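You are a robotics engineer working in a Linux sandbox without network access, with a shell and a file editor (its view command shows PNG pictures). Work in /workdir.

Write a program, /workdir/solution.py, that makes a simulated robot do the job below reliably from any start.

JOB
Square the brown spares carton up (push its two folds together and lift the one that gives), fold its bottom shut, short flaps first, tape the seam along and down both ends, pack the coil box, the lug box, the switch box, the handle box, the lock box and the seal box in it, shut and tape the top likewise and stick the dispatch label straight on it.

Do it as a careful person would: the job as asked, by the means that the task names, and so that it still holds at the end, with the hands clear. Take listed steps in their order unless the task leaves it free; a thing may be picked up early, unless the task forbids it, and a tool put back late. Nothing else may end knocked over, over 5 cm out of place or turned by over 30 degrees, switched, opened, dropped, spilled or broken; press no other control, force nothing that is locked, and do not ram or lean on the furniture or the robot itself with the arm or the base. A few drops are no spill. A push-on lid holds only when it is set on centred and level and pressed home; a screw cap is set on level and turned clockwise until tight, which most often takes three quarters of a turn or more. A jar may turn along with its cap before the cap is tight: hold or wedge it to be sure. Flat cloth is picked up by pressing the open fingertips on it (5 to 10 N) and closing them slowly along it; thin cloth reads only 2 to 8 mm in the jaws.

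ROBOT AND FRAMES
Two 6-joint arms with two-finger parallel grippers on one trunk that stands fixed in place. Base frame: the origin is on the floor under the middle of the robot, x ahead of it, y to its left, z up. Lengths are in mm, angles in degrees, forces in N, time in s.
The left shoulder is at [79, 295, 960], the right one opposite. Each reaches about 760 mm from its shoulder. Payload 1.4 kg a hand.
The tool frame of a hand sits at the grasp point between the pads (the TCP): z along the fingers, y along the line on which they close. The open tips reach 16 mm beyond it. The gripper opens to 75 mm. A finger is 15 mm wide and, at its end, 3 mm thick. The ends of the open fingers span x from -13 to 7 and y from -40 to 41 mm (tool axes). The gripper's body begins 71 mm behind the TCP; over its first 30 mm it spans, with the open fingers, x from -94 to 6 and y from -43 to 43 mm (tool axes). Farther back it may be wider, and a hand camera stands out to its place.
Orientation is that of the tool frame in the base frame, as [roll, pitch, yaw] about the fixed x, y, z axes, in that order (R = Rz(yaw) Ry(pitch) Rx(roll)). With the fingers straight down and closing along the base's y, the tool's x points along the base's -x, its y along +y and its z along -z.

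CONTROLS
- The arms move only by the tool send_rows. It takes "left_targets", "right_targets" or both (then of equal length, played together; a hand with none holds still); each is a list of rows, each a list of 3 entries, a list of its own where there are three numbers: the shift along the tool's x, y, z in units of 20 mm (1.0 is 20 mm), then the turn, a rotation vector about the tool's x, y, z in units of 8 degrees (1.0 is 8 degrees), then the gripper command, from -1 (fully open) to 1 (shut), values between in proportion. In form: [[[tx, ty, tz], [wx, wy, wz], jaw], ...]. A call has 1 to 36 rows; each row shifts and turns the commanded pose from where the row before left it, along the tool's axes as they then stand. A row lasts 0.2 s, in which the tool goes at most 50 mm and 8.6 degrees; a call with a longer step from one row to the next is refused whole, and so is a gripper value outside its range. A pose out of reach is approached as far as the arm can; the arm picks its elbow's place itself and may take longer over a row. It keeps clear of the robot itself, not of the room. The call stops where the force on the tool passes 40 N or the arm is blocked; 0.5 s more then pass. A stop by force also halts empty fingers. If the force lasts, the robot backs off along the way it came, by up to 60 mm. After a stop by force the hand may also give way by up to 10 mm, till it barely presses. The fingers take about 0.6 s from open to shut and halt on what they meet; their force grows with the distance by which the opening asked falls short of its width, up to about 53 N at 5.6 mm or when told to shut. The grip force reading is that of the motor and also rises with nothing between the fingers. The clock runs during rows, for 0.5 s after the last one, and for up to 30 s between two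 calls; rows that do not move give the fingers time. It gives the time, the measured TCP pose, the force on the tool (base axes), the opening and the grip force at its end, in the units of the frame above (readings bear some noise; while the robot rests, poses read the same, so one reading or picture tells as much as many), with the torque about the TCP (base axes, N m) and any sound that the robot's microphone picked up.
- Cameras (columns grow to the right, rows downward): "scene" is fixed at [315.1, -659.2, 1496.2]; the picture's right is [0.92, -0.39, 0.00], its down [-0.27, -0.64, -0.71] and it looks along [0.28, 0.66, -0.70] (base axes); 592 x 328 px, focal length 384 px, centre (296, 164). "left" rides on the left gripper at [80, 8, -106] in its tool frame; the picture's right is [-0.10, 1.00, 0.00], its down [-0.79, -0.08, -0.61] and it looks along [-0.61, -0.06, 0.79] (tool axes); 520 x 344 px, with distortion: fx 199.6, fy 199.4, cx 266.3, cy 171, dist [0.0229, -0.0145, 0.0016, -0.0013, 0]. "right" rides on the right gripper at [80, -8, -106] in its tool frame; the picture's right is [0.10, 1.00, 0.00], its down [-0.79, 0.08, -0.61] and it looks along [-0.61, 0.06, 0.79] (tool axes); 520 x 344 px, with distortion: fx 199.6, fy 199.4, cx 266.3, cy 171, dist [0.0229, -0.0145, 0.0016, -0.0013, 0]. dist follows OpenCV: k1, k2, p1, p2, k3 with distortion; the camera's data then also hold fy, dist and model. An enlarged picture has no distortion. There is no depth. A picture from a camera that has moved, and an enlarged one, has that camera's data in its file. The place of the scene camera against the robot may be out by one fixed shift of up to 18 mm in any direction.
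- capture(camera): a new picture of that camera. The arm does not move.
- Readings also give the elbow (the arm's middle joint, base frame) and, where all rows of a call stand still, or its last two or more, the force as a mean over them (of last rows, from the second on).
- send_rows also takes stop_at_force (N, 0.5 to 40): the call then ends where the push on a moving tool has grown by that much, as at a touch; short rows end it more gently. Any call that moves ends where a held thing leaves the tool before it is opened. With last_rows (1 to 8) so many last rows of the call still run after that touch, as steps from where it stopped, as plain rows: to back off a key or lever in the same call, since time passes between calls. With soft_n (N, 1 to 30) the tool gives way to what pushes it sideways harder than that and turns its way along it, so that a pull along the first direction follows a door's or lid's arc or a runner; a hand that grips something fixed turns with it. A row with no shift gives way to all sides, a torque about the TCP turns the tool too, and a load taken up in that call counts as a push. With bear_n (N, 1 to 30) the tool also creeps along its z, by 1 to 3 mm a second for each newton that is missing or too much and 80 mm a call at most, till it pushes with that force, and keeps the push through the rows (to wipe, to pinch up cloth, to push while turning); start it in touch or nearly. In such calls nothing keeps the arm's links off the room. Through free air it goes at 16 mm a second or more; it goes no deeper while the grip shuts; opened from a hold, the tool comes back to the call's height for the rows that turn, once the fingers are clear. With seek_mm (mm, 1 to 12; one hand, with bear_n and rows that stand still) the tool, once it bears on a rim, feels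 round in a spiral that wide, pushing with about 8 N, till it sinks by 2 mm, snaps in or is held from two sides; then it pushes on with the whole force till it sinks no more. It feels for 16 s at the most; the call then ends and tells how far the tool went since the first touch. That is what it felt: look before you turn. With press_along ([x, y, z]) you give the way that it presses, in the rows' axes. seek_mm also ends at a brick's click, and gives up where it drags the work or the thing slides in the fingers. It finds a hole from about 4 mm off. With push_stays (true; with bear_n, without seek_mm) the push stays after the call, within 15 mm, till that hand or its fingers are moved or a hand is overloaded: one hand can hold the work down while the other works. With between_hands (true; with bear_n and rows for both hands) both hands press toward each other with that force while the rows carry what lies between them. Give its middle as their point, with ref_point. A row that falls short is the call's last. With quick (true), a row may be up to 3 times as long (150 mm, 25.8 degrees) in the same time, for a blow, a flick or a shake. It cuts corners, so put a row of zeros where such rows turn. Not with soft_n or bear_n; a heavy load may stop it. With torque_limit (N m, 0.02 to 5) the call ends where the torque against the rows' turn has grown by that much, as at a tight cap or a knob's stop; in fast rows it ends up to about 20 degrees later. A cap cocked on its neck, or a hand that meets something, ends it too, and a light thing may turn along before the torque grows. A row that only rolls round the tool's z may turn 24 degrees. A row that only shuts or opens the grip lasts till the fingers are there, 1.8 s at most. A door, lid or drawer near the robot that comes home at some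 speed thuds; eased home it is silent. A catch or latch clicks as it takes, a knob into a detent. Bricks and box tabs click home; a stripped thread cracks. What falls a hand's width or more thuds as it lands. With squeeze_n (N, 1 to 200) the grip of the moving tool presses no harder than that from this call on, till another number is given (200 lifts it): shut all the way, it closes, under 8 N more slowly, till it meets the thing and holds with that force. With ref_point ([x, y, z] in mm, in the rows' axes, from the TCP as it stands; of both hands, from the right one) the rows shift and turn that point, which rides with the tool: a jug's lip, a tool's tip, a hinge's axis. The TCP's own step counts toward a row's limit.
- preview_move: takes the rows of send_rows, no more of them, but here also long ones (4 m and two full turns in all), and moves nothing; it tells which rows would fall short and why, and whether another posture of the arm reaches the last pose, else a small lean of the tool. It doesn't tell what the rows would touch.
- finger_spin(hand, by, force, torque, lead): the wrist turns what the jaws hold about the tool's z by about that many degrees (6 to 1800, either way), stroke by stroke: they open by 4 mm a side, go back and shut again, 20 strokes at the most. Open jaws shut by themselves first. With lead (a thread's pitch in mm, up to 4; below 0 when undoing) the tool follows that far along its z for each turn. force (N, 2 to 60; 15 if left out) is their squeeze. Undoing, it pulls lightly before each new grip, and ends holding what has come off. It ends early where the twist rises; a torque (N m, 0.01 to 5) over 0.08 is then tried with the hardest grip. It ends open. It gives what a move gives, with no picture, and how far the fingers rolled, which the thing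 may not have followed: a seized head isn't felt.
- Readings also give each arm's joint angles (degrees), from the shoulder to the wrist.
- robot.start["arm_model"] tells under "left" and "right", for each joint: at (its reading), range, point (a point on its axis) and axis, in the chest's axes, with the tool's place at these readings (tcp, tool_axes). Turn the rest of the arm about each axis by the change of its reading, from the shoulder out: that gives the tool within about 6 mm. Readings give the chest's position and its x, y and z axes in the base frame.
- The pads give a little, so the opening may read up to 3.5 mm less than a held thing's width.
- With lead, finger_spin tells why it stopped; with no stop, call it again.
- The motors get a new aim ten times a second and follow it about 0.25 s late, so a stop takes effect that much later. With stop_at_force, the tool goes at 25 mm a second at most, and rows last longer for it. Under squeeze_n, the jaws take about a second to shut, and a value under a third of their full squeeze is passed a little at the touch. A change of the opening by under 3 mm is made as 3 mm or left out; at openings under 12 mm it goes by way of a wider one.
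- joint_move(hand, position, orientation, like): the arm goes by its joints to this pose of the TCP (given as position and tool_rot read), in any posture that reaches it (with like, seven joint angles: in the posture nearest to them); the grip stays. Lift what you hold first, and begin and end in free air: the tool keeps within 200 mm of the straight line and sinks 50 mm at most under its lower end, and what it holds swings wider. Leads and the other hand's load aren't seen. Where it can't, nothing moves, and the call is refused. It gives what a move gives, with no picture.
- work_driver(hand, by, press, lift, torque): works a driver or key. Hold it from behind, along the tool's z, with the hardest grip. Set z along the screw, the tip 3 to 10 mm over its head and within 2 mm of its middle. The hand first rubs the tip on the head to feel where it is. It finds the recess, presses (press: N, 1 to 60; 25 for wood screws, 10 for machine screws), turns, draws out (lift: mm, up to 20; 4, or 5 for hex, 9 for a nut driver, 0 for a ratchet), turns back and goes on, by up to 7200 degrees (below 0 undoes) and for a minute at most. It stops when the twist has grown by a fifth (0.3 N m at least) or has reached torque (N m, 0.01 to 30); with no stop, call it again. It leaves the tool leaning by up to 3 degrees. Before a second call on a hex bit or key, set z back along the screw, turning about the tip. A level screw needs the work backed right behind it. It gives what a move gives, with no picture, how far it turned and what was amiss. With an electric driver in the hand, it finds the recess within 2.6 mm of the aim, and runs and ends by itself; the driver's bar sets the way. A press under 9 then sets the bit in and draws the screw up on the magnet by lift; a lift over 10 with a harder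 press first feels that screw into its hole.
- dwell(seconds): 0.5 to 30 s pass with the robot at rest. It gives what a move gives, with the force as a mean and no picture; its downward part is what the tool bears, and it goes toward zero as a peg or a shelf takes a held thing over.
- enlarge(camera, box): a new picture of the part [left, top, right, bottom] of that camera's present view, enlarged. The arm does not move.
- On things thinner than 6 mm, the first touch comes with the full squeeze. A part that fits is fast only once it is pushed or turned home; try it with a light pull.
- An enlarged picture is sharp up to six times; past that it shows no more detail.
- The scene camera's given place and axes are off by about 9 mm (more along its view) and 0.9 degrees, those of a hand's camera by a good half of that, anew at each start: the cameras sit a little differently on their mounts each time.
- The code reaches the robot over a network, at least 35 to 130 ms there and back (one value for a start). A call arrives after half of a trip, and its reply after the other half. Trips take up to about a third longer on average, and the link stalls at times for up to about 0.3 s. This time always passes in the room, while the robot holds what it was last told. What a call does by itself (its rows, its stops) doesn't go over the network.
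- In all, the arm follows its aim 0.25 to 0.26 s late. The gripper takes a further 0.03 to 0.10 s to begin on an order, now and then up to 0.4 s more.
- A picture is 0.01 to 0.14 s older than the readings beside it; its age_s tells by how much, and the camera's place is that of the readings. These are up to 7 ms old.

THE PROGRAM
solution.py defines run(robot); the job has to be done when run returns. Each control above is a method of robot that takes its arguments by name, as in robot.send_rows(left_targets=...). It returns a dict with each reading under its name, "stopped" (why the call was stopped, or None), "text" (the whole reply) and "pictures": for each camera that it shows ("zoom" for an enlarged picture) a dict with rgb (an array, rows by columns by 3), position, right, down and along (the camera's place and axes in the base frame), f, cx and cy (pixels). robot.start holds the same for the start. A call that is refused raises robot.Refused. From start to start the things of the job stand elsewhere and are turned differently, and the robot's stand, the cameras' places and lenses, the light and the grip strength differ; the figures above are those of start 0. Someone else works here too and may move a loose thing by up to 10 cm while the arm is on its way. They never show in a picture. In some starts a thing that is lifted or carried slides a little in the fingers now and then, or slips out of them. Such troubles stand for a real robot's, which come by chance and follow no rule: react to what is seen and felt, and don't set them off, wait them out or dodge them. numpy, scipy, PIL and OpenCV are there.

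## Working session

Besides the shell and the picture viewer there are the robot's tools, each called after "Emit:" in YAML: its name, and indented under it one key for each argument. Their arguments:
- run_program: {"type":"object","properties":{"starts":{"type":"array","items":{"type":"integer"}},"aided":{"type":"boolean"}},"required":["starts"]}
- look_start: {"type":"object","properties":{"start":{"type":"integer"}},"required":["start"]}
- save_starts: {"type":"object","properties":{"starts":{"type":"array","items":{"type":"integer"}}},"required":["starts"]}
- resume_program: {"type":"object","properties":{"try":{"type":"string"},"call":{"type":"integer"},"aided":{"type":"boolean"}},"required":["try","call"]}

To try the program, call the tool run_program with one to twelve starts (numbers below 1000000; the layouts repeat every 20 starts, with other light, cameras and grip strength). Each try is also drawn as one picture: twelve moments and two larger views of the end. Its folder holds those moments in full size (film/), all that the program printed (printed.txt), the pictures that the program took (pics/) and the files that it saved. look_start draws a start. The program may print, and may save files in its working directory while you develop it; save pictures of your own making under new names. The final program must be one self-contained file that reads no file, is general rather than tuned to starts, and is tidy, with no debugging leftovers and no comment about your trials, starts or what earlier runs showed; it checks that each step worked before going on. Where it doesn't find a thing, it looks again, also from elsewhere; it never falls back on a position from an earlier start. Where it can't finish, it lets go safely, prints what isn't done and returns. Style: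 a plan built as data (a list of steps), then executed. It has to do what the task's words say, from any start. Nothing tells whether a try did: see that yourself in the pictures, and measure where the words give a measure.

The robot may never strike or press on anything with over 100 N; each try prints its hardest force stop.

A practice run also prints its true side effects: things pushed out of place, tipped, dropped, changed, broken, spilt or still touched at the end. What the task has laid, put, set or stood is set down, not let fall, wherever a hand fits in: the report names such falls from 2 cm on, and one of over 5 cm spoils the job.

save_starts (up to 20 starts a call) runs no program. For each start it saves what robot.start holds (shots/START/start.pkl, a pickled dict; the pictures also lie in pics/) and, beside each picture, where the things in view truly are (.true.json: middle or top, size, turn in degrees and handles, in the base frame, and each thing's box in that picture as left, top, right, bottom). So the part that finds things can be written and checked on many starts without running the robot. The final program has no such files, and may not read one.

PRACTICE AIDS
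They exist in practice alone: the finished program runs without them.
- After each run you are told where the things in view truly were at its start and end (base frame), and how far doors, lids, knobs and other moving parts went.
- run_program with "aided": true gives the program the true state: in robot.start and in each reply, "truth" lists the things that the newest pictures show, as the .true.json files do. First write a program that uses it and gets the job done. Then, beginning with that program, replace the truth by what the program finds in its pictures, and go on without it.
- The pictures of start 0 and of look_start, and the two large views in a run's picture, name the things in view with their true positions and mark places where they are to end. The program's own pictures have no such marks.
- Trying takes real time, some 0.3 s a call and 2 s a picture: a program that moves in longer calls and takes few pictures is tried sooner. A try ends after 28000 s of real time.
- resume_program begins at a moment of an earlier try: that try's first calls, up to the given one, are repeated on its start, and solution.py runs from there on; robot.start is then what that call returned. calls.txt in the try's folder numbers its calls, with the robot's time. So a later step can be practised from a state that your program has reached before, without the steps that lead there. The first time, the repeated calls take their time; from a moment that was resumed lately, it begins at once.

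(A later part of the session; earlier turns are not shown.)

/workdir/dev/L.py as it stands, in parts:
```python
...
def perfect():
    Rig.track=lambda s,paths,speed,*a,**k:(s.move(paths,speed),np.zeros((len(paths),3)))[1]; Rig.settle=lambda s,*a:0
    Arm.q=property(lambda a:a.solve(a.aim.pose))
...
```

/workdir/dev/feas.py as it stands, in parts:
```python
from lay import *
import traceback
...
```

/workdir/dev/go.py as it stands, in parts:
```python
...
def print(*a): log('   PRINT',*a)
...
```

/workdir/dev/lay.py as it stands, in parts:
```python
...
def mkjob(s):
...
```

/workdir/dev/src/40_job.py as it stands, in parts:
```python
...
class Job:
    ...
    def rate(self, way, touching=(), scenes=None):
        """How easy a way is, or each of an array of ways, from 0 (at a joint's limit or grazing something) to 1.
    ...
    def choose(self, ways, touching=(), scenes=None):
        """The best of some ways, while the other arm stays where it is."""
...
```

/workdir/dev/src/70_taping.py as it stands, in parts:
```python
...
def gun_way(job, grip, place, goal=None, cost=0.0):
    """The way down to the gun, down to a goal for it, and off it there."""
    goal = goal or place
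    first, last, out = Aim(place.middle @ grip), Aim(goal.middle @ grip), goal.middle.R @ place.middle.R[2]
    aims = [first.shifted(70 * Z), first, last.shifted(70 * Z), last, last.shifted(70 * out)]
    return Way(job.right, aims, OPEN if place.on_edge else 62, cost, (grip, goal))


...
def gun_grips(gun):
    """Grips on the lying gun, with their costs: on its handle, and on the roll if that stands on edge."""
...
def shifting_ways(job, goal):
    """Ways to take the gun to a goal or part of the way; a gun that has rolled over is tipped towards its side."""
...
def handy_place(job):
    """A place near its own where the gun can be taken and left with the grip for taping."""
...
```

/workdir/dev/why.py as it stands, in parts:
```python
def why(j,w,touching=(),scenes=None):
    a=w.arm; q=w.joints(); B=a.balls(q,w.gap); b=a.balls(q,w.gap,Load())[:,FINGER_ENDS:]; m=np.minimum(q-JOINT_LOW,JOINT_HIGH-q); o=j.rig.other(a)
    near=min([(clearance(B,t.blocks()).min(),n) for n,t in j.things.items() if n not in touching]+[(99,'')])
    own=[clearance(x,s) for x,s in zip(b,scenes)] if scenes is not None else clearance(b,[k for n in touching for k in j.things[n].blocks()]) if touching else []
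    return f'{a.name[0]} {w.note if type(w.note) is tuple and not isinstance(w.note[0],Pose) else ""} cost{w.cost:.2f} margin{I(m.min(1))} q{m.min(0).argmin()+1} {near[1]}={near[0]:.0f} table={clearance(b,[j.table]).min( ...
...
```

```bash
cd /workdir/dev && cat lay.py; echo ------; cat L.py; echo -----; cat tail.py; echo ----; cat go.py; cat why.py
```

```text
from L import *
import L
def layout(s):
    T={}
    for f in glob.glob(f'/workdir/shots/{s}/**/*.true.json',recursive=True):
        d=json.load(open(f)); d=d if isinstance(d,list) else d.get('things',d.get('truth'))
        for t in d: T[t['name'].replace('brown spares ','').replace('carton ','')]=t
    return T
def surveyed(s):
    for d in sorted(glob.glob('/workdir/runs/*_start*'))[::-1]:
        if int(d.split('start')[-1])%20==s and int(os.path.basename(d)[:3])>=65 and os.path.exists(d+'/state38.pkl'): return state(os.path.basename(d),38)
def mkjob(s):
    f=f'/workdir/dev/cache/job{s}.pkl'; j=surveyed(s)
    if j is None:
      if not os.path.exists(f):
        r=lambda:0; r.start=pickle.load(open(f'/workdir/shots/{s}/start.pkl','rb')); j=Job(r); r.capture=lambda camera:r.start
        V=[j.cameras.take()]; j.cameras.find_casts(V); T=layout(s)
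        j.edge,j.left_end,_=find_table(V); j.right_end=j.left_end-1500
        t=T['inside']; c=vec(*t['top'])+spin(Z,t['yaw'])@vec(75,45,0); l=T['dispatch label']
        lab=Cuboid(*l['centre'][:2],l['yaw'],tuple(LABEL_SIZE),74.5); g=T.get('blue tape gun',{'centre':(j.edge+200,c[1]-430,0),'yaw':15}); gc=vec(*g['centre'])+spin(Z,g['yaw'])@vec(37.5,9.5,0)
        j.things={'carton':Carton(c[0],c[1],t['yaw']),'card':find_card(V,j.edge),'gun':Gun(gc[0],gc[1],g['yaw']),'feeder':Cuboid(*lab.foot(26*Y)[:2],lab.yaw,tuple(FEEDER_SIZE)),'label':lab}
        for n in BOXES: j.things[n]=Cuboid(*T[n+' box']['centre'][:2],T[n+' box']['yaw'],BOXES[n][1])
        j.gun_place=j.things['gun']; j.rig.robot=j.rig.reply=None
        for a in j.arms: a.reading=a.tool(REST[a.name]); j.rig.resume(a)
        pickle.dump(j,open(f,'wb'))
      j=pickle.load(open(f,'rb')); ideal(j)
    L.lay_out(j); return j
def plan_view(j,extra=(),tag=''):
    im=np.full((190,300,3),255,np.uint8); px=lambda P:np.int32(np.stack([(600-P[...,1])/4,(920-P[...,0])/4],-1)); pt=lambda *p:tuple(map(int,px(vec(*p))))
    cv2.rectangle(im,pt(j.edge,j.left_end),pt(999,-900),(238,232,225),-1)
    for y in range(-800,600,100): cv2.line(im,pt(100,y),pt(950,y),(120,120,255) if y==0 else (205,205,205))
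    for x in range(200,950,100): cv2.line(im,pt(x,-820),pt(x,600),(120,120,255) if x==400 else (205,205,205))
    for n,t in j.things.items():
        for b in t.blocks(): cv2.fillConvexPoly(im,cv2.convexHull(px(b.corners())),{'carton':(210,170,110),'gun':(0,0,255),'coil':(200,200,0),'lug':(0,160,0),'switch':(0,80,220),'handle':(220,0,0),'lock':(255,128,0),'seal':(150,0,180),'card':(170,170,170)}.get(n,(60,60,60)))
    for b in extra: cv2.polylines(im,[cv2.convexHull(px(b.corners()))],True,(0,0,0))
    cv2.putText(im,str(tag),(5,15),0,.5,(0,0,0)); cv2.rectangle(im,(0,0),(299,189),(0,0,0)); return im
if __name__=='__main__':
    J=[mkjob(s) for s in range(20)]
    print([(s,int(j.edge),int(j.left_end)) for s,j in enumerate(J)])
    mont([plan_view(j,work_zone(j),s) for s,j in enumerate(J)],5)
------
import glob,pickle,json,sys,os,time
exec(compile(''.join(open(f).read() for f in sorted(glob.glob('/workdir/dev/src/*.py'))),'src','exec'))
np.set_printoptions(precision=1,suppress=True,linewidth=170)
def I(v): return '('+','.join('%d'%round(x) for x in v)+')'
def loadviews(run): return pickle.load(open(glob.glob(f'/workdir/runs/{run}'+('' if '_' in run else '_*'))[0]+'/views.pkl','rb'))
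def mont(ims,cols,sc=1,out='/workdir/pics/m.png'):
    ims=[cv2.resize(i,None,fx=sc,fy=sc,interpolation=cv2.INTER_AREA if sc<1 else cv2.INTER_CUBIC) for i in ims]; ims=[i if i.ndim==3 else np.dstack([i]*3) for i in ims]
    H=max(i.shape[0] for i in ims);W=max(i.shape[1] for i in ims); M=np.zeros(((len(ims)+cols-1)//cols*H,cols*W,3),np.uint8)
    for k,i in enumerate(ims): M[k//cols*H:k//cols*H+i.shape[0],k%cols*W:k%cols*W+i.shape[1]]=i
    cv2.imwrite(out,M[:,:,::-1])
EDG=[(a,b) for a in range(8) for b in range(a) if bin(a^b).count('1')==1]
def draw(v,blocks,k=1,col=(255,0,0),im=None):
    im=cv2.resize(v.rgb,None,fx=k,fy=k,interpolation=cv2.INTER_CUBIC) if im is None else im
    for b in blocks:
        if (v.pose.local(b.corners())[:,2]<10).any(): continue
        P=(((v.project(b.corners())+.5)*k-.5)*16).round().astype(int)
        for i,j in EDG: cv2.line(im,tuple(map(int,P[i])),tuple(map(int,P[j])),col,1,cv2.LINE_AA,4)
    return im
def tblock(t): return Block(Pose(vec(*t['centre']),spin(Z,t['yaw'])),vec(*t['size'])/2)
log=print
exec(open('/workdir/dev/why.py').read()); WHY=1
def state(run,n):
    "a job from a checkpoint whose arms go where they are told"
    j,T=pickle.load(open(glob.glob(f'/workdir/runs/{run}'+('' if '_' in run else '_*'))[0]+f'/state{n}.pkl','rb')); j.T=T; ideal(j); return j
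def ideal(j):
    def send(commands,**k):
        for a,p in commands.items(): a.command=a.reading=p[-1]
    j.rig.send=send; j.rig.wait=lambda s:0
    globals().update(see_carton=lambda job,*a,**k:(job.rest(),job.carton)[1], locate_box=lambda job,n:job.things[n])
def calls(run,a,b):
    for n,k,r,T in pickle.load(open(glob.glob(f'/workdir/runs/{run}'+('' if '_' in run else '_*'))[0]+'/log.pkl','rb')):
        if a<=n<=b and k in('send_rows','dwell'): print(n,r['t'],*[h[0]+I(r[h+'_position'])+I(r[h+'_ft_force']) for h in('left','right')],T.get('carton',{}).get('centre'),r.get('heard',''))
def ideal_gun(j):
    def grasp(job,way): job.begin(way); job.rig.move({job.right:way.aims[1:2]}); job.rig.grip(job.right,0); del job.things['gun']; job.right.load=gun_load(way.note[0].inverse()); job.rig.move({job.right:way.aims[:1]})
    globals().update(locate_gun=lambda job:job.things['gun'],pick_gun=grasp); j.rig.opening=lambda a:25
def dry(j,a,b=None):
    ideal_gun(j); globals().update(see_held_gun=lambda job:0)
    for k,s in list(enumerate(PLAN))[a:b]:
        if WHY: print(k,s.name)
        j.rest(); carry_out(j,s)
def ideal_boxes(j):
    op={}
    def grip(a,gap,squeeze=200):
        a.gap=gap; w=gap
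        if squeeze==BOX_SQUEEZE:
            b=min((j.things[n] for n in BOXES if n in j.things),key=lambda b:norm(b.middle.p-a.aim.pose.p)); w=b.size[int(abs(a.aim.pose.R[:,1]@b.foot.R[:,1])>.7)]
        elif gap==0: w=25
        op[a]=w; return w
    j.rig.grip=grip; j.rig.opening=lambda a:op.get(a,25)
def dry(j,a,b=None):
    ideal_gun(j); ideal_boxes(j); globals().update(see_held_gun=lambda job:0)
    for k,s in list(enumerate(PLAN))[a:b]:
        j.k=k
        if WHY: print(k,s.name)
        j.rest(); carry_out(j,s)
def perfect():
    Rig.track=lambda s,paths,speed,*a,**k:(s.move(paths,speed),np.zeros((len(paths),3)))[1]; Rig.settle=lambda s,*a:0
    Arm.q=property(lambda a:a.solve(a.aim.pose))
import __main__ as _L; sys.modules['L']=_L
def flaps(run,a,b):
    for n,k,r,T in pickle.load(open(f'/workdir/runs/{run}/log.pkl','rb')):
        if a<=n<=b and k in('send_rows','dwell'):
            s=' '.join('%s=%.1f'%(''.join(w[0] for w in k.split()[:2]),t['now']) for k,t in sorted(T.items()) if 'now' in t and abs(t['now'])>=1 and k not in('back wall','right wall'))
            c=T.get('carton'); print(n,*[h[0]+I(r[h+'_position'])+I(r[h+'_ft_force']) for h in('left','right')],s,(I(c['centre']),round(c['yaw']),round(c['tilt'])) if c else '')
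def replies(run): return {n:(r,T) for n,k,r,T in pickle.load(open(f'/workdir/runs/{run}/log.pkl','rb'))}
def plan_view(j,extra=(),pts=(),k=.8):
    im=np.full((int(650*k),int(1100*k),3),255,np.uint8); P=lambda p:np.int32(np.stack([(400-p[...,1])*k,(850-p[...,0])*k],-1))
    cv2.line(im,tuple(map(int,P(vec(j.edge,400)))),tuple(map(int,P(vec(j.edge,-700)))),(0,0,0))
    for t,c in [(t,(0,0,0)) for t in j.things.values()]+list(extra):
        for b in t.blocks(): cv2.polylines(im,[cv2.convexHull(P(b.corners()))],True,c,1)
    for p in pts: cv2.circle(im,tuple(map(int,P(p))),3,(255,0,255),-1)
    return im

def loadviews(run,a=0,b=9999):
    V=[]
    for f in sorted(glob.glob(f'/workdir/runs/{run}/views?.pkl')):
        W,T,j=pickle.load(open(f,'rb')); V+=[v for v in W if a<=v.n<=b]
    for v in V: v.rgb=cv2.imdecode(v.rgb,1); v.free=cv2.imdecode(v.free,0)>0; v.balance({getattr(k,'name',0):g for k,g in j.cameras.gains.items()}.get(getattr(v.arm,'name',0),1))
    return V,T,j
-----
# ---- dev harness
import sys,types,pickle,base64,zlib,time,traceback
np.set_printoptions(precision=1,suppress=True,linewidth=170)
def I(v): return '('+','.join('%d'%round(x) for x in v)+')'
_m=types.ModuleType('L'); _m.__dict__.update(globals()); sys.modules['L']=_m
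Rig.__getstate__=lambda s:{k:v for k,v in s.__dict__.items() if k not in('robot','reply')}
TRUTH={}; FRESH={}; LOG=[]; LOGF=open('log.txt','w',buffering=1); VIEWS=[]
_print=print
def log(*a): _print(*a,file=LOGF)
class Spy:
    def __init__(s,r,n): s.r=r; s.start=r.start; s.Refused=r.Refused; s.n=n; s.t=0; s.see(r.start)
    def see(s,r):
        T={t['name'].replace('brown spares ','').replace('carton ',''):t for t in r.get('truth',[])}; TRUTH.update(T); FRESH.update(T); return T
    def __getattr__(s,k):
        def f(**kw):
            s.n+=1; r=getattr(s.r,k)(**kw)
            if k in('send_rows','dwell','joint_move'): FRESH.clear()
            T=s.see(r); s.t=r.get('t',s.t)
            ex={a:v for a,v in r.items() if not a.startswith(('left_','right_','chest')) and a not in('text','t','truth','pictures','arm_model') and 'joints allow' not in a and 'stopped in' not in a and 'so far' not in a and v is not None}
            if ex and ex.get('heard')!='rip' and k in('send_rows','dwell'): log('  !!',s.n,s.t,str(ex)[:200])
            LOG.append((s.n,k,{a:v for a,v in r.items() if a not in('text','pictures','truth')},T)); return r
        return f
def st():
    T=FRESH
    return ' '.join('%s=%d'%(''.join(w[0] for w in k.split()[:2]),t['now']) for k,t in sorted(T.items()) if 'now' in t and k!='back wall' and abs(t['now'])>=1 and not(k=='right wall' and 'left wall' in T))+(' c%s %d %d'%(I(T['carton']['centre']),T['carton']['yaw'],T['carton']['tilt']) if 'carton' in T else '')
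def show(rig,tag=''):
    log(tag,'#%d'%rig.robot.n,*['%s%s e%s F%s g%d'%(a.name[0],I(a.pose.p),I(a.pose.p-a.aim.pose.p),I(rig.reply[a.name+'_ft_force']),rig.opening(a)) for a in rig.arms],st())
_take=Cameras.take
def _spy_take(s,*a,**k):
    v=_take(s,*a,**k); v.n=s.rig.robot.n; VIEWS.append(v); return v
Cameras.take=_spy_take
def checkpoint(job,tag=''):
    job.rig.wait(.5); n=job.rig.robot.n; pickle.dump((job,TRUTH),open(f'state{n}.pkl','wb')); log('CHECKPOINT',n,tag,'t',job.rig.robot.t)
def dump(name,x): pickle.dump(x,open(name+'.pkl','wb'))
def run(robot):
    global RESUME,STOP,FROM
    if RESUME:
        RESUME=RESUME[min(RESUME,key=lambda t:abs(t-robot.start['t']))]
        if len(RESUME)>2: STOP=RESUME[2]
        if len(RESUME)>3: FROM=RESUME[3]
    robot=Spy(robot,RESUME[0] if RESUME else 0)
    if RESUME:
        job,T=pickle.loads(zlib.decompress(base64.b64decode(RESUME[1]))); TRUTH.update({**T,**TRUTH}); job.rig.robot=robot; job.rig.note(robot.start)
    else: job=Job(robot)
    try: experiment(job)
    except Exception as e: log(traceback.format_exc()); _print('EXC',repr(e)[:200])
    dump('log',LOG)
    for v in VIEWS: v.rgb=cv2.imencode('.jpg',v.rgb,[cv2.IMWRITE_JPEG_QUALITY,93,cv2.IMWRITE_JPEG_SAMPLING_FACTOR,cv2.IMWRITE_JPEG_SAMPLING_FACTOR_444])[1]; v.free=cv2.imencode('.png',np.uint8(v.free))[1]; v.hsv=None
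    for k in range(0,len(VIEWS),250): dump('views%d'%(k//250),(VIEWS[k:k+250],TRUTH,job))
def report(job):
    c=job.carton; t=TRUTH['carton']
    if not hasattr(job,'G'):
        tc=vec(*t['centre'])+75*spin(Z,t['yaw'])@X; job.G=c.foot@Carton(tc[0],tc[1],t['yaw']).foot.inverse()
        log('   edge',job.edge,job.left_end,job.right_end,'gauge',I(c.foot.p-tc),*[a.offset for a in job.arms])
    log('   seen',I((c.x,c.y,c.yaw)),'corner %d'%c.corner,'lying'*c.lying,I((c.front,c.right,c.back,c.left)),'| true',st())
    bad=[(n,I(job.G(TRUTH[n+' box']['centre'])-job.things[n].middle.p)) for n in BOXES if n in job.things and n+' box' in TRUTH and norm(job.G(TRUTH[n+' box']['centre'])-job.things[n].middle.p)>11]
    if bad: log('   boxes off',bad)
    if 'gun' in job.things and 'blue tape gun' in FRESH:
        t=FRESH['blue tape gun']; g=job.things['gun']; e=job.G(t['centre'])-g.middle((-37.5,-9.5,0))
        if norm(e)>7 or abs(g.yaw-t['yaw'])>3: log('   gun off',I(e),g.yaw,t['yaw'])
def _traced(f):
    def g(s,*a,**k):
        try: return f(s,*a,**k)
        finally:
            if VERBOSE: show(s,'    '+f.__name__)
    return g
VERBOSE=0
Rig.move=_traced(Rig.move)
_wait=Rig.wait
def _w(s,t):
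    _wait(s,t)
    if t>3: show(s,'    wait')
Rig.wait=_w
_report=report
def report(job):
    _report(job)
    if job.packed and 'inside' in TRUTH:
        t=TRUTH['inside']; F=Pose(vec(*t['top']),spin(Z,job.carton.yaw+wrap(t['yaw']-job.carton.yaw,180)))
        log('   carton err',I((job.carton.foot.p-job.G(F.p))[:2]),'in:',*['%s%s%d%s/%s'%(n[:2],I(F.local(vec(*b['centre']))-BOXES[n][1][2]/2*Z),wrap(b['yaw']-t['yaw']-90,180),' T%d'%b['tilt'] if b['tilt']>3 else '',I(job.packed[n].foot.p[:2])) for n in BOXES if n in job.packed for b in [TRUTH[n+' box']]])

_reset=Rig.reset
def _rs(s,arm):
    p=arm.reading.p; F=s.reply[arm.name+'_ft_force']; t=s.robot.t; n=len(LOG); _reset(s,arm)
    log('   reset',arm.name,'refused'*(n==len(LOG)),'dt %.1f'%(s.robot.t-t),'moved',I(arm.reading.p-p),'F',I(F),I(s.reply[arm.name+'_ft_force']),s.reply['stopped'] or '')
Rig.reset=_rs
_checkpoint=checkpoint
def checkpoint(job,tag=''):
    _checkpoint(job,tag)
    if max(norm(a.pose.p-a.aim.pose.p) for a in job.arms)>13: show(job.rig,'   hands off')
----
STOP=99
FROM=None
TRIES=9
def print(*a): log('   PRINT',*a)
def _logged(f,tag):
    def g(job,*a):
        t=time.process_time()
        if tag=='act': log('==',job.step,PLAN[job.step].name,'AGAIN %d'%job.attempt if job.attempt else '','#%d'%job.rig.robot.n)
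        try: r=f(job,*a)
        except Exception as e: log('   EXC',tag,repr(e)[:150],'#%d'%job.rig.robot.n,[f.name for f in traceback.extract_tb(e.__traceback__) if len(f.name)>1]); raise
        if tag=='done' and 'carton' in job.things: report(job)
        if tag=='done' and not r: log('   NOT OK')
        return r
    return g
def experiment(job):
    job.step=getattr(job,'step',0) if FROM is None else FROM; t0=time.time()
    while job.step<min(STOP,len(PLAN)):
        s=PLAN[job.step]
        if not perform(job,s._replace(act=_logged(s.act,'act'),done=_logged(s.done,'done'),tries=min(TRIES,s.tries))): _print('FAILED',job.step,s.name); log('FAILED'); return
        job.step+=1; checkpoint(job)
    log('FINISHED real %d s'%(time.time()-t0))
def why(j,w,touching=(),scenes=None):
    a=w.arm; q=w.joints(); B=a.balls(q,w.gap); b=a.balls(q,w.gap,Load())[:,FINGER_ENDS:]; m=np.minimum(q-JOINT_LOW,JOINT_HIGH-q); o=j.rig.other(a)
    near=min([(clearance(B,t.blocks()).min(),n) for n,t in j.things.items() if n not in touching]+[(99,'')])
    own=[clearance(x,s) for x,s in zip(b,scenes)] if scenes is not None else clearance(b,[k for n in touching for k in j.things[n].blocks()]) if touching else []
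    return f'{a.name[0]} {w.note if type(w.note) is tuple and not isinstance(w.note[0],Pose) else ""} cost{w.cost:.2f} margin{I(m.min(1))} q{m.min(0).argmin()+1} {near[1]}={near[0]:.0f} table={clearance(b,[j.table]).min():.0f} own{I(own)} sep={separation(B,o.balls(o.q)).min():.0f}'
def _why(f):
    def g(j,ways,touching=(),scenes=None,**k):
        ways=list(ways); r=f(j,ways,touching,scenes,**k)
        if r is None and touching and ways:
            for a in j.arms:
                ws=[w for w in ways if w.arm is a]
                if ws: log('   NO WAY',why(j,max(ws,key=lambda w:j.rate(w,touching,scenes)),touching,scenes))
        elif r is not None and WHY:
            for w in ([r] if isinstance(r,Way) else r): log('   way',why(j,w,touching,scenes))
        return r
    return g
WHY=0
Job.choose=_why(Job.choose); Job.choose_pair=_why(Job.choose_pair)
```

```bash
cd /workdir/dev && python3 - <<'E'
s=open('lay.py').read()
s=s.replace("from L import *\nimport L\n","exec(open('/workdir/dev/L.py').read())\nimport L\n").replace("if __name__=='__main__':","if sys.argv[0].endswith('lay.py'):")
open('lay.py','w').write(s)
s=open('feas.py').read().replace("from lay import *","exec(open('/workdir/dev/lay.py').read())")
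open('feas.py','w').write(s)
E
export OMP_NUM_THREADS=1; (timeout 560 python3 feas.py 6 9 4 12 1 2 > o1 2>&1 &) ; timeout 560 python3 feas.py 10 17 14 15 5 18 > o2 2>&1; sleep 5; cat o1 o2
```

```text
6 op(419,-230) tu(439,-145) pa(429,-65) ta(429,-140) 12:0.27 31:0.27 33:0.30 se,co,lo,sw,lu,lu,co,lu,ha  89s
9 op(360,-240) tu(347,-155) ta(428,-160) 12:0.27 31:0.06 33:0.26 se,lo,sw,co,lu,sw,ha  83s
4 8:0.25 12:0.27 31:0.27 ha,co,lu,co,lu,sw,se  78s
12 op(431,-230) tu(451,-145) pa(441,-65) ta(441,-140) 8:0.25 12:0.27 31:0.27 co,lu,sw,ha,se  70s
1 ta(428,-170) 8:0.25 12:0.27 31:0.27 33:0.26 se,lu,sw,lu  75s
2 op(423,-230) tu(443,-145) pa(433,-65) ta(433,-140) 8:0.25 12:0.27 31:0.27 co,lu,co,lu,ha  57s
10 op(320,-250) tu(400,-155) pa(375,-65) 12:0.27 31:0.06 lo,sw,se,co,lu,sw,ha  91s
17 pa(389,-65) 12:0.27 31:0.27 se,lo,co,co,lu,sw,se  90s
14 tu(403,-145) pa(393,-65) 8:0.25 se,lo,lu,sw FAIL 10 there is no way to move the tape gun ['carry_out', 'fetch_gun', 'shift_gun', 'needed'] 44s
15 pa(389,-65) 3:0.16 8:0.20 12:0.27 31:0.27 se,co,lo,co,lu,sw  74s
5 pa(389,-65) ta(428,-150) 8:0.25 12:0.27 31:0.27 lo,se,lu,co,lu,sw,ha  78s
18 op(427,-230) tu(447,-145) pa(437,-65) ta(437,-140) 8:0.20 12:0.27 31:0.27 lo,co,se,ha,lu,co,lu,ha  78s
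```

```bash
cd /workdir/dev && cat src/70_taping.py; cat src/40_job.py
```

```text
# ------------------------------------------------------------------------------------------------- the tape gun

GUN_WEIGHT, GUN_CENTRE, HANDLE = 4.0, vec(-18, -15, 0), vec(-85, -27, -3)
GUN_BALLS = ([(x, -27, 0, 17) for x in (-180, -150, -120)] + [(30 * cos(a), 30 * sin(a), 0, 33) for a in range(0, 360, 60)]
             + [(x, y, z, r) for x, y, r in ((72, -45, 22), (104, -60, 14)) for z in (-15, 15)])
TAPING_GRIP = Pose(HANDLE, fingers(0, 15, 180))


@dataclass(frozen=True)
class HeldGun:
    """The gun in a tool, by how far it has shifted and turned in the jaws."""
    tool: Pose
    x: float = 0.0
    z: float = 0.0
    roll: float = 0.0
    pitch: float = 0.0

    @property
    def in_tool(self):
        slip = Pose(HANDLE + (self.x, 0, self.z), spin(Y, self.pitch) @ spin(X, self.roll)) @ Pose(-HANDLE)
        return TAPING_GRIP.inverse() @ slip

    def solids(self):
        return Gun.outline(self.tool @ self.in_tool)


def gun_load(in_tool):
    return Load(tuple(placed(in_tool, GUN_BALLS)), GUN_WEIGHT, in_tool(GUN_CENTRE))


def locate_gun(job):
    views = []
    for q in SURVEY[:2 if 'gun' in job.things and not (job.attempt or job.things['gun'].roll) else 4]:
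        job.swing(job.right, q)
        views.append(job.cameras.take(job.right))
    job.things['gun'] = find_gun(views + [job.cameras.take()], job.carton)
    return job.things['gun']


def gun_way(job, grip, place, goal=None, cost=0.0):
    """The way down to the gun, down to a goal for it, and off it there."""
    goal = goal or place
    first, last, out = Aim(place.middle @ grip), Aim(goal.middle @ grip), goal.middle.R @ place.middle.R[2]
    aims = [first.shifted(70 * Z), first, last.shifted(70 * Z), last, last.shifted(70 * out)]
    return Way(job.right, aims, OPEN if place.on_edge else 62, cost, (grip, goal))


def pick_gun(job, way):
    """Take the gun up after a last look at it."""
    planned, (grip, _) = job.things['gun'], way.note
    job.begin(way)
    evidence = gun_evidence([job.cameras.take(job.right)], job.carton)
    gun = evidence.fit([planned], x=4, y=4, yaw=2)
    if evidence.support(gun) < 0.8 or not gun.is_near(planned, *vec(15, 8) * (1 + job.attempt / 2)):
        raise Trouble('the tape gun has been moved')
    grasp = Aim(gun.middle @ grip)
    job.rig.move({job.right: [grasp.shifted(35 * Z), grasp]}, 15)
    job.rig.settle(job.right)
    if job.rig.grip(job.right, 0) < 18:
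        raise Trouble('the jaws missed the tape gun')
    del job.things['gun']
    job.right.load = gun_load(grip.inverse())
    job.rig.move({job.right: [way.aims[0]]}, 12)


def put_gun(job, way):
    """Set the gun down at the goal of a way, let the table take its weight, and let go."""
    arm, (over, down, away), (_, goal) = job.right, way.aims[2:], way.note
    job.swing(arm, over.pose)
    job.rig.move({arm: [down.shifted(12 * Z)]}, 12)
    job.rig.settle(arm)
    job.rig.move({arm: [down]}, 6)
    arm.aim, arm.load = Aim.at(down.pose(arm.load.centre), down.pose.R, GUN_WEIGHT * Z, arm.load.centre), Load()
    job.things['gun'] = goal
    job.rig.move({arm: [down]}, 6)
    job.rig.grip(arm, way.gap)
    job.rig.move({arm: [away]}, 20)


def gun_grips(gun):
    """Grips on the lying gun, with their costs: on its handle, and on the roll if that stands on edge."""
    middle, R = gun.middle, gun.foot.R @ spin(spin(Y, gun.rise) @ X, wrap(gun.roll, 90))
    spots = [(middle(HANDLE + along * X), heading, 0.5 * gun.on_edge - along / 100)
             for along, heading in ((0, 0), (-45, 180), (-85, 180))]
    spots += [(middle.p + height * R[:, 2], heading, height / 40 - 0.9) for height in (36, 44) for heading in (0, 180)] * gun.on_edge
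    for (point, heading, cost), lean, tilt in itertools.product(spots, range(0, 49, 8), range(-24, 25, 8)):
        tool = Pose(point + abs(tilt) / 5 * Z * (not gun.on_edge), R @ spin(X, -tilt) @ fingers(heading, lean))
        yield middle.inverse() @ tool, cost + abs(tilt) / 25 + lean / 200


def shifting_ways(job, goal):
    """Ways to take the gun to a goal or part of the way; a gun that has rolled over is tipped towards its side."""
    gun = job.things['gun']
    grips = [(grip, cost) for grip, cost in gun_grips(gun) if job.rate(gun_way(job, grip, gun), ['gun']) > 0]
    unpropped = replace(gun, roll=90 * round(gun.roll / 90), rise=0)
    stops = [(unpropped.towards(goal, share), 9 - 4 * share) for share in (1, 0.6, 0.3)]
    if gun.roll:
        rolls = [0.45 * unpropped.roll] if gun.on_edge else [-105, 105]
        stops += [(replace(goal, yaw=goal.yaw + turn, roll=roll), abs(turn) / 100) for turn in range(-120, 31, 30) for roll in rolls]
    for stop, detour in stops:
        if stop.is_near(goal, 1, 1) or stop.room(job.obstacles('gun')) > 15:
            yield from (gun_way(job, grip, gun, stop, cost + detour) for grip, cost in grips)


def shift_gun(job, goal):
    way = needed(job.choose(shifting_ways(job, goal), ['gun'], []), 'move the tape gun')
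    pick_gun(job, way)
    put_gun(job, way)


def handy_place(job):
    """A place near its own where the gun can be taken and left with the grip for taping."""
    home = job.gun_place
    places = [(home.moved_to(home.x + x, home.y + y, home.yaw + turn), norm(vec(x, y)) / 200 + turn / 150)
              for x, y, turn in itertools.product(range(0, -200, -25), range(0, 200, 25), range(0, 71, 10))]
    ways = [gun_way(job, TAPING_GRIP, place, cost=cost) for place, cost in places if place.x > job.edge + 80]
    return needed(job.choose(ways, ['gun'], []), 'take the tape gun').note[1]


def fetch_gun(job):
    for _ in range(5):
        gun = locate_gun(job)
        way = gun_way(job, TAPING_GRIP, gun)
        if not gun.roll and job.rate(way, ['gun']) > 0.2:
            pick_gun(job, way)
            job.held_gun = HeldGun(job.right.pose)
            return job.rest(job.right)
        shift_gun(job, handy_place(job))


def see_held_gun(job):
    """See how the gun sits in the jaws."""
    if not has_gun(job):
        raise Trouble('the tape gun has slipped out of the jaws')
    guess = replace(job.held_gun, tool=job.right.pose)
    evidence = Evidence(job.look_at_load(job.right, guess), 'tape blue', 'table carton pale dark')
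    job.held_gun = evidence.fit([guess], x=3, z=3, roll=2, pitch=2)
    job.right.load = gun_load(job.held_gun.in_tool)


def has_gun(job):
    return job.right.load.weight > 0 and job.rig.opening(job.right) > 15


def lay_gun_down(job):
    if has_gun(job):
        see_held_gun(job)
        put_gun(job, gun_way(job, job.held_gun.in_tool.inverse(), handy_place(job)))
    elif not gun_down(job):
        shift_gun(job, handy_place(job))


def gun_down(job):
    return not job.right.load.weight and locate_gun(job).is_near(handy_place(job), 40, 20)


def return_gun(job):
    if not job.things['gun'].is_near(job.gun_place, 15, 8):
        shift_gun(job, job.gun_place)


def gun_returned(job):
    return locate_gun(job).is_near(job.gun_place, 20, 12)


# ------------------------------------------------------------------------------------------------------ taping

ROLLING_FORCE = 7
ROLLING = LONG_HINGE + BOARD / 2 + ROLLER_RADIUS    # the height of the roller's axis on the seam
BESIDE = LENGTH / 2 + BOARD + ROLLER_RADIUS         # and how far out it is on an end wall


class Stretch(NamedTuple):
    """A part of the tape's course: where the roller's axis goes in the carton's frame and how the gun may stand there.

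    At the left end the gun's blade faces the wall, and only a strong lean keeps it from cutting the tape short.
    """
    start: np.ndarray
    end: np.ndarray
    normal: np.ndarray
    leans: tuple
    skews: tuple = (0,)


STRETCHES = {'right half': Stretch(vec(106, 0, ROLLING), vec(0, 0, ROLLING), Z, (-10, -18, -25, 5)),
             'left half': Stretch(vec(10, 0, ROLLING), vec(-106, 0, ROLLING), Z, (10, 0, 20)),
             'right end': Stretch(vec(BESIDE, 0, -2), vec(BESIDE, 0, 43), X, (-22, -15, -32, -8)),
             'left end': Stretch(vec(-BESIDE, 0, 43), vec(-BESIDE, 0, 1), -X, (56, 50), (0, 3, 6))}


def rolling_way(job, stretch, lean, skew):
    middle, gun = job.carton.middle, job.held_gun.in_tool
    normal = middle.R @ stretch.normal
    R = spin(normal, skew) @ middle.R @ spin(Y, -lean) @ np.column_stack([-Z, X, -Y]) @ gun.R.T
    first, last = (Aim.at(middle(point), R, -ROLLING_FORCE * normal, gun(ROLLER)) for point in stretch[:2])
    aims = [first.relaxed().shifted(25 * normal), first.relaxed(), first, last, last.relaxed(),
            last.relaxed().shifted(22 * normal + 6 * Z)]
    return Way(job.right, aims, cost=stretch.leans.index(lean) / 20 + skew ** 2 / 45, note=(lean, skew))


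def rolling_ways(job, stretch):
    return [rolling_way(job, stretch, lean, skew) for lean in stretch.leans for skew in stretch.skews]


def shutting_ways(job):
    """Ways to press both long flaps down with the open left hand."""
    for lean in (38, 46, 54):
        R = fingers(job.carton.yaw, lean)
        aims = [Aim.against(job.carton.lid((-64, 0, height)), R, -Z, force)
                for height, force in ((75, 0), (40, 0), (20, 10), (0, 20), (0, 24), (0, 18))]
        if job.carton.front == 90:
            aims[2:5] = aims[5].relaxed(), aims[5], aims[5]
        yield Way(job.left, aims, OPEN, lean / 100)


def steadying_ways(job):
    """Ways to hold the carton down by its back flap."""
    for along, toe, lean in itertools.product((0, 30, 60), (0, 25, 50, 75), (35, 50, 62)):
        press = Aim.against(job.carton.lid((along, 52, 0)), fingers(job.carton.yaw - toe, lean), -Z, 18)
        yield Way(job.left, [press.relaxed().shifted(40 * Z), press.relaxed()] + [press] * 4, cost=lean / 200 + along / 300)


def tape(job, name):
    """Roll a stretch of tape on while the left hand holds the carton down."""
    if not has_gun(job):
        fetch_gun(job)
        see_carton(job)
    stretch, rig = STRETCHES[name], job.rig
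    holds = steadying_ways(job) if name.startswith('left') else shutting_ways(job)
    hold, way = needed(job.choose_pair([*holds, *rolling_ways(job, stretch)], ['carton']), f'tape the {name}')
    job.begin(*((hold,) if job.carton.front < 90 else (way, hold)))
    job.follow([hold], 1, speed=10)
    job.update_carton(front=90, back=90, left=90, right=90)
    job.begin(way)
    see_held_gun(job)
    _, touch, first, last, *leaving = rolling_way(job, stretch, *way.note).aims
    pressed = hold.aims[-1]
    braced = Aim.at(pressed.pose(TIP), pressed.pose.R, pressed.force - 0.6 * first.force * (1, 1, 0))
    rig.move({job.left: [pressed, braced], job.right: [touch, first]}, 8)
    normal, count = unit(first.force), int(norm(stretch.end - stretch.start) / 18) + 2
    stroke = [first.towards(last, share) for share in (*np.linspace(0, 1, count), 1)]
    rig.track({job.right: stroke}, 8, job.held_gun.in_tool(ROLLER), normal)
    rig.move({job.left: [pressed], job.right: leaving}, 10)
    rig.move({job.left: [pressed.relaxed(), hold.aims[0]]}, 12)


def tape_shows(job, stretch):
    """Whether a stretch has a stronger colour than the card beside it, seen from rest or else from closer by."""
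    middle = job.carton.middle
    along = np.linspace(stretch.start, stretch.end, 13)[1:-1, None] - ROLLER_RADIUS * stretch.normal
    points, normal = middle(along + vec(-11, 11, -42, 42)[:, None] * Y), middle.R @ stretch.normal
    seen = np.zeros(len(points), bool)
    for look in range(3):
        peering = look and job.peer_at(points.mean(axis=(0, 1)), normal, 3 * job.attempt + look)
        for view in [job.cameras.take(peering)] if peering else job.look(job.carton, 0):
            red, green, blue = np.moveaxis(view.sample(cv2.blur(view.rgb, (3, 3)), points) + 1, -1, 0)
            tint = np.log(red ** 2 / green / blue)
            clear = view.sample(view.free, points).min(axis=1) * (unit(view.pose.p - points[0, 0]) @ normal > 0.08)
            seen |= (tint[:, :2].min(axis=1) - tint[:, 2:].mean(axis=1)) * clear > 0.12
            log('   tint',look,I(100*(tint[:, :2].min(axis=1) - tint[:, 2:].mean(axis=1)) * clear))
        if seen.mean() > 0.8:
            break
    job.rest()
    return seen.mean() > 0.8


def taped(job, name):
    if name == 'right half':
        carton = see_carton(job, [replace(job.carton, front=55, back=55)], corner=2)
        if carton.front < 90:
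            return False
    else:
        see_carton(job)
    return tape_shows(job, STRETCHES[name])


# --------------------------------------------------------------------------------------------------- workplace

# Joint angles of the right arm; the left one mirrors them.
SURVEY = np.array([(-25, 10, 90, 80, 0, 0), (-35, 42, 55, 78, 10, 70), (-15, 22, 95, 45, 45, 95),
                   (0, -15, 125, 20, 15, 40), (10, 45, 45, 82, -5, 5), (25, 40, 60, 65, -35, -80),
                   (15, 10, 120, 0, -35, -100), (20, -20, 100, 70, 0, 0)])
ASIDE = vec(-25, -25, 100, 70, 0, 0)
BODY = [Block.between((-300, -420, 0), (170, 420, 890)), Block.between((-300, -70, 0), (15, 70, 2000))]    # trunk and mast
REST = {'gun': vec(-35, -20, 140, -15, 0, 0), 'left': vec(-20, -20, 100, 70, 0, 0), 'right': vec(6, -35, 102, 84, 0, -22)}


def rests(arm):
    return arm.is_at(Aim(arm.tool(REST[arm.name])))


def mirrored(arm, q):
    return q * vec(-arm.side, 1, 1, 1, -arm.side, -arm.side)


class Way(NamedTuple):
    """One of the ways in which an arm could go through a manoeuvre."""
    arm: Arm
    aims: list
    gap: float = 0.0
    cost: float = 0.0
    note: object = None

    def joints(self):
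        return self.arm.solve(Pose(*map(np.array, zip(*(aim.pose for aim in self.aims)))))

    def is_allowed(self):
        """Whether the poses to be commanded, which lie beyond the aims that push, also keep off the robot's body."""
        commands = (self.arm.command_for(aim) for aim in self.aims if aim.force.any())
        return all(clearance(self.arm.balls(self.arm.solve(pose), self.gap, Load()), BODY) > -5 for pose in commands)


class Job:
    """The robot and all that it knows about its workplace."""

    def __init__(self, robot):
        self.rig = Rig(robot)
        self.left, self.right = self.arms = self.rig.arms
        self.cameras = Cameras(self.rig)
        self.edge, self.left_end, self.right_end = 200.0, 2000.0, -2000.0
        self.things = {}     # what stands on the table, by name
        self.packed = {}     # the boxes in the carton, by their places in its frame
        self.stations = {}   # where the carton is worked on
        self.gun_place = self.held_gun = self.held_label = None
        self.rubbed = False
        self.wall_bend = 140 # how far the walls are bent in order to come back square
        self.attempt = 0     # how often the present step has failed

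    @property
    def carton(self):
        return self.things['carton']

    @property
    def carton_weight(self):
        return 1 + 1.1 * len(self.packed)

    def update_carton(self, **changes):
        self.things['carton'] = replace(self.carton, **changes)

    @property
    def table(self):
        return Block.between((self.edge - 10, -2000, 0), (2000, 2000, TABLE if self.things else TABLE + 90))

    def obstacles(self, *but):
        wall = Block.between((0, self.right_end - 200, 0), (2000, self.right_end, 2000))
        return [wall, *BODY] + [block for name, thing in self.things.items() if name not in but for block in thing.blocks()]

    def swing(self, arm, goal):
        """Go through free air to a pose or to joint angles; a resting arm makes way."""
        goal, other = arm.solve(goal) if isinstance(goal, Pose) else goal, self.rig.other(arm)
        blocks = self.obstacles() + [self.table]
        if rests(other) and separation(arm.balls(goal), other.balls(other.q)) < 90:
            self.rig.swing(other, mirrored(other, ASIDE), blocks)
        self.rig.swing(arm, goal, blocks)

    def rest(self, *arms):
        """Take the arms out of the way, to where their cameras overlook the table."""
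        for arm in arms or self.arms:
            self.swing(arm, REST['gun' if arm.load.weight else arm.name])

    def look(self, thing, margin=60, cameras=None):
        """Close-ups of a thing and its surroundings from the scene's camera (None) and the hands'."""
        points, margin = np.concatenate(thing.solids()), vec(margin, margin, 0)
        around = Block.between(points.min(axis=0) - margin, points.max(axis=0) + margin)
        views = [self.cameras.close_up(camera, around) for camera in cameras or (None, *self.arms)]
        if not any(views):
            raise Trouble('no camera faces the work')
        return [view for view in views if view]

    def look_at_load(self, arm, thing):
        """Close-ups of what a hand carries, which is otherwise masked along with the arm."""
        load, arm.load = arm.load, arm.load._replace(balls=())
        try:
            return self.look(thing, 25, (None, self.right))
        finally:
            arm.load = load

    def peer_at(self, point, normal, seed):
        """Take a hand's camera, by a short way, to where it has a clear view of a spot on a surface."""
        choices = []
        for arm, other in itertools.permutations(self.arms):
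            q = np.random.default_rng(seed).uniform(JOINT_LOW + 10, JOINT_HIGH - 10, (300000, 6))
            camera = arm.tool(q) @ arm.mount
            sight = point - camera.p
            local = (sight[:, None] @ camera.R)[:, 0]
            facing = (abs(local[:, :2]) + 65 < local[:, 2:] * (1.25, 0.85)).all(axis=1) & (unit(sight) @ normal < -0.5)
            facing &= abs(norm(sight) - 290) < 130
            balls, others = arm.balls(q[facing]), other.balls(other.q)
            line = np.linspace(camera.p[facing] + 45 * unit(sight[facing]), point, 20, axis=1)
            beam = np.insert(line, 3, np.linspace(8, 45, 20), axis=-1)
            room = np.min([separation(beam, balls), separation(beam, others), separation(balls, others) - 90,
                           arm.elbow_room(balls) - 30, clearance(balls, self.obstacles() + [self.table]) - 30], axis=0)
            choices += [(norm(each - arm.q), arm, each) for each in q[facing][room > 0]]
        _, arm, q = needed(min(choices, key=lambda choice: choice[0], default=None), 'get a clear view')
        self.swing(arm, q)
        return arm

    def rate(self, way, touching=(), scenes=None):
        """How easy a way is, or each of an array of ways, from 0 (at a joint's limit or grazing something) to 1.

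        The fingers may touch the table and the things named in `touching`, but the rest of the arm may not.
        Where these things move, `scenes` gives their blocks for each aim.
        """
        q = way.joints()
        ease = np.minimum((way.arm.margin(q).min(axis=0) - 3) / 10, 1)
        if np.all(ease < 0):
            return ease
        balls = way.arm.balls(q, way.gap)
        body = way.arm.balls(q, way.gap, Load())[..., FINGER_ENDS:, :]
        room = [*clearance(balls, self.obstacles(*touching)) - 3, *clearance(body, [self.table])]
        if scenes is not None:
            room += [clearance(part, blocks) for part, blocks in zip(body, scenes)]
        else:
            room += [clearance(body, self.things[name].blocks()).min(axis=0) for name in touching]
        return np.minimum(ease, np.min(room, axis=0) / 15)

    def merit(self, ways, touching=()):
        """The ease less the cost of the best of some ways."""
        rated = ((self.rate(way, touching), way.cost) for way in ways)
        return max((ease - cost for ease, cost in rated if ease > 0), default=-99)

    def choose(self, ways, touching=(), scenes=None):
        """The best of some ways, while the other arm stays where it is."""
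        best, best_score = None, -np.inf
        for way in sorted(ways, key=lambda way: way.cost):
            if 1 - way.cost <= best_score:
                break
            ease, other = self.rate(way, touching, scenes), self.rig.other(way.arm)
            if ease > 0 and not rests(other):
                ease = min(ease, apart(way.arm.balls(way.joints(), way.gap), other.balls(other.q)))
            if ease > 0 and ease - way.cost > best_score and way.is_allowed():
                best, best_score = way, ease - way.cost
        return best

    def choose_pair(self, ways, touching=(), scenes=None):
        """The best ways for the left and the right arm to go through together."""
        rated = sorted(((self.rate(way, touching, scenes), way) for way in ways), key=lambda pair: pair[1].cost - pair[0])
        sides = [list(itertools.islice(((ease, way, arm.balls(way.joints(), way.gap)) for ease, way in rated
                                        if way.arm is arm and ease > 0 and way.is_allowed()), 30)) for arm in self.arms]
        best, best_score = None, -np.inf
        for (ease_a, a, balls_a), (ease_b, b, balls_b) in itertools.product(*sides):
            eases = ease_a, ease_b, apart(balls_a, balls_b)
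            score = min(eases) + sum(eases) / 3 - a.cost - b.cost
            if min(eases) > 0 and score > best_score:
                best, best_score = (a, b), score
        return best

    def begin(self, *ways):
        """Go through free air to the ways' first aims."""
        for way in ways:
            if not way.arm.load.balls:
                way.arm.gap = way.gap
            self.swing(way.arm, way.aims[0].pose)
        self.rig.settle(*(way.arm for way in ways))

    def follow(self, ways, first, last=None, speed=12):
        """Go through a part of the ways' aims, given as for a slice."""
        self.rig.move({way.arm: way.aims[first:last] for way in ways}, speed)


def apart(balls, others):
    """How well two arms keep out of each other's way, up to 1."""
    return min((separation(balls, others).min() - 15) / 30, 1)


def needed(found, what):
    if found is None:
        raise Trouble(f'there is no way to {what}')
    return found


def bearing(arm, point):
    """The heading from an arm's base to a point."""
    return atan(point[1] - arm.base[1], point[0] - arm.base[0])


def survey(job):
    """Look around, calibrate arms and cameras, and find everything."""
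    views, job.things = [], {}
    for arm in job.arms:
        arm.gap = 0
        for q in SURVEY + np.random.default_rng(job.attempt).normal(0, 2 * job.attempt, SURVEY.shape):
            job.swing(arm, mirrored(arm, np.clip(q, JOINT_LOW + 5, JOINT_HIGH - 5)))
            views.append(job.cameras.take(arm))
    views.append(job.cameras.take())
    size = np.tile(views[-1].shape[::-1], 2)
    views += [job.cameras.take(box=vec(x, y, x + 0.45, y + 0.45) * size) for x in (0.15, 0.5) for y in (0.1, 0.5)]
    calibration = Calibration(job.cameras, views)
    calibration.refine((0.12, 0.08, 0.05, 0.03, 0.02, 0.012, 0.008, 0.006, 0.005, 0.005))
    job.cameras.find_casts(views)
    if calibration.refine((0.02, 0.012, 0.008, 0.005, 0.005, 0.005), find_flat_carton(views)) > 0.002:
        raise Trouble('the pictures do not agree with each other')
    job.edge, job.left_end, job.right_end = find_table(views)
    feeder, label = find_feeder(views, job.edge)
    job.things = {'carton': find_flat_carton(views), 'card': find_card(views, job.edge), 'gun': find_gun(views),
                  'feeder': feeder, 'label': label}
    job.gun_place = job.things['gun']
    note_boxes(job, views)
    lay_out(job)


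def lay_out(job):
    job.stations = {station: choose_station(job, station) for station in STATIONS}


def all_found(job):
    return all(name in job.things for name in BOXES)
```

```bash
cd /workdir/dev && diff cache/src_075/70_taping.py src/70_taping.py; cat > y_.py <<'E'
exec(open('lay.py').read())
perfect(); L.WHY=0
j=mkjob(14); g=j.things['gun']; print(g, j.right_end); h=handy_place(j); print(h)
R=sorted(((j.rate(gun_way(j,grip,g),['gun']),cost,k) for k,(grip,cost) in enumerate(gun_grips(g))),reverse=True)[:6]; print(R)
G=list(gun_grips(g))
for r,c,k in R: print(why(j,gun_way(j,G[k][0],g),['gun']))
print(j.choose(shifting_ways(j,h),['gun'],[]) is not None)
E
python3 y_.py
```

```text
33c33
<     for q in SURVEY[:min(2 + job.attempt, 4)]:
---
>     for q in SURVEY[:2 if 'gun' in job.things and not (job.attempt or job.things['gun'].roll) else 4]:
36c36
<     job.things['gun'] = find_gun(views + [job.cameras.take()], (0, 90, -90, 180))
---
>     job.things['gun'] = find_gun(views + [job.cameras.take()], job.carton)
52c52
<     evidence = Evidence([job.cameras.take(job.right)], 'tape blue', 'table')
---
>     evidence = gun_evidence([job.cameras.take(job.right)], job.carton)
54c54
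<     if evidence.support(gun) < 0.8 or not gun.is_near(planned, 15, 8):
---
>     if evidence.support(gun) < 0.8 or not gun.is_near(planned, *vec(15, 8) * (1 + job.attempt / 2)):
81,85c81,88
<     """Grips on the lying gun, with their costs: on its handle, or on the roll if that stands on edge."""
<     for (along, heading), lean, tilt in itertools.product(((0, 0), (-45, 180), (-85, 180)), range(0, 41, 10), range(-24, 25, 8)):
<         point = gun.middle.p + 38 * Z if gun.on_edge else gun.middle(HANDLE + along * X) + abs(tilt) / 5 * Z
<         tool = Pose(point, gun.foot.R @ spin(X, -tilt) @ fingers(heading, lean))
<         yield gun.middle.inverse() @ tool, abs(tilt) / 25 + lean / 200 - along / 100
---
>     """Grips on the lying gun, with their costs: on its handle, and on the roll if that stands on edge."""
>     middle, R = gun.middle, gun.foot.R @ spin(spin(Y, gun.rise) @ X, wrap(gun.roll, 90))
>     spots = [(middle(HANDLE + along * X), heading, 0.5 * gun.on_edge - along / 100)
>              for along, heading in ((0, 0), (-45, 180), (-85, 180))]
>     spots += [(middle.p + height * R[:, 2], heading, height / 40 - 0.9) for height in (36, 44) for heading in (0, 180)] * gun.on_edge
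>     for (point, heading, cost), lean, tilt in itertools.product(spots, range(0, 49, 8), range(-24, 25, 8)):
>         tool = Pose(point + abs(tilt) / 5 * Z * (not gun.on_edge), R @ spin(X, -tilt) @ fingers(heading, lean))
>         yield middle.inverse() @ tool, cost + abs(tilt) / 25 + lean / 200
92c95,96
<     stops = [(gun.towards(goal, share), 9 - 4 * share) for share in (1, 0.6, 0.3)]
---
>     unpropped = replace(gun, roll=90 * round(gun.roll / 90), rise=0)
>     stops = [(unpropped.towards(goal, share), 9 - 4 * share) for share in (1, 0.6, 0.3)]
94c98
<         rolls = [0.45 * gun.roll] if gun.on_edge else [-105, 105]
---
>         rolls = [0.45 * unpropped.roll] if gun.on_edge else [-105, 105]
222a227
>         see_carton(job)
Gun(x=np.float64(542.0), y=np.float64(-647.0), yaw=np.float64(176.75), roll=0, rise=0.0) -936.0
Gun(x=np.float64(392.0), y=np.float64(-647.0), yaw=np.float64(226.75), roll=0, rise=0.0)
[(np.float64(-0.923921488820876), 2.05, 146), (np.float64(-0.923921488820876), 2.05, 140), (np.float64(-0.923921488820876), 2.0100000000000002, 139), (np.float64(-0.923921488820876), 2.0100000000000002, 133), (np.float64(-0.923921488820876), 1.97, 132), (np.float64(-0.923921488820876), 1.97, 126)]
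r  cost0.00 margin(-6,-6,-6,-6,-6) q3 carton=25 table=21 own(21,-21,21,-21,21) sep=492
r  cost0.00 margin(-6,-6,-6,-6,-6) q3 card=51 table=22 own(29,-29,29,-29,29) sep=492
r  cost0.00 margin(-6,-6,-6,-6,-6) q3 carton=26 table=35 own(33,-16,33,-16,33) sep=492
r  cost0.00 margin(-6,-6,-6,-6,-6) q3 carton=57 table=38 own(43,-13,43,-13,43) sep=492
r  cost0.00 margin(-6,-6,-6,-6,-6) q3 carton=22 table=39 own(34,-9,34,-9,34) sep=492
r  cost0.00 margin(-6,-6,-6,-6,-6) q3 carton=52 table=43 own(54,-3,54,-3,54) sep=492
False
```

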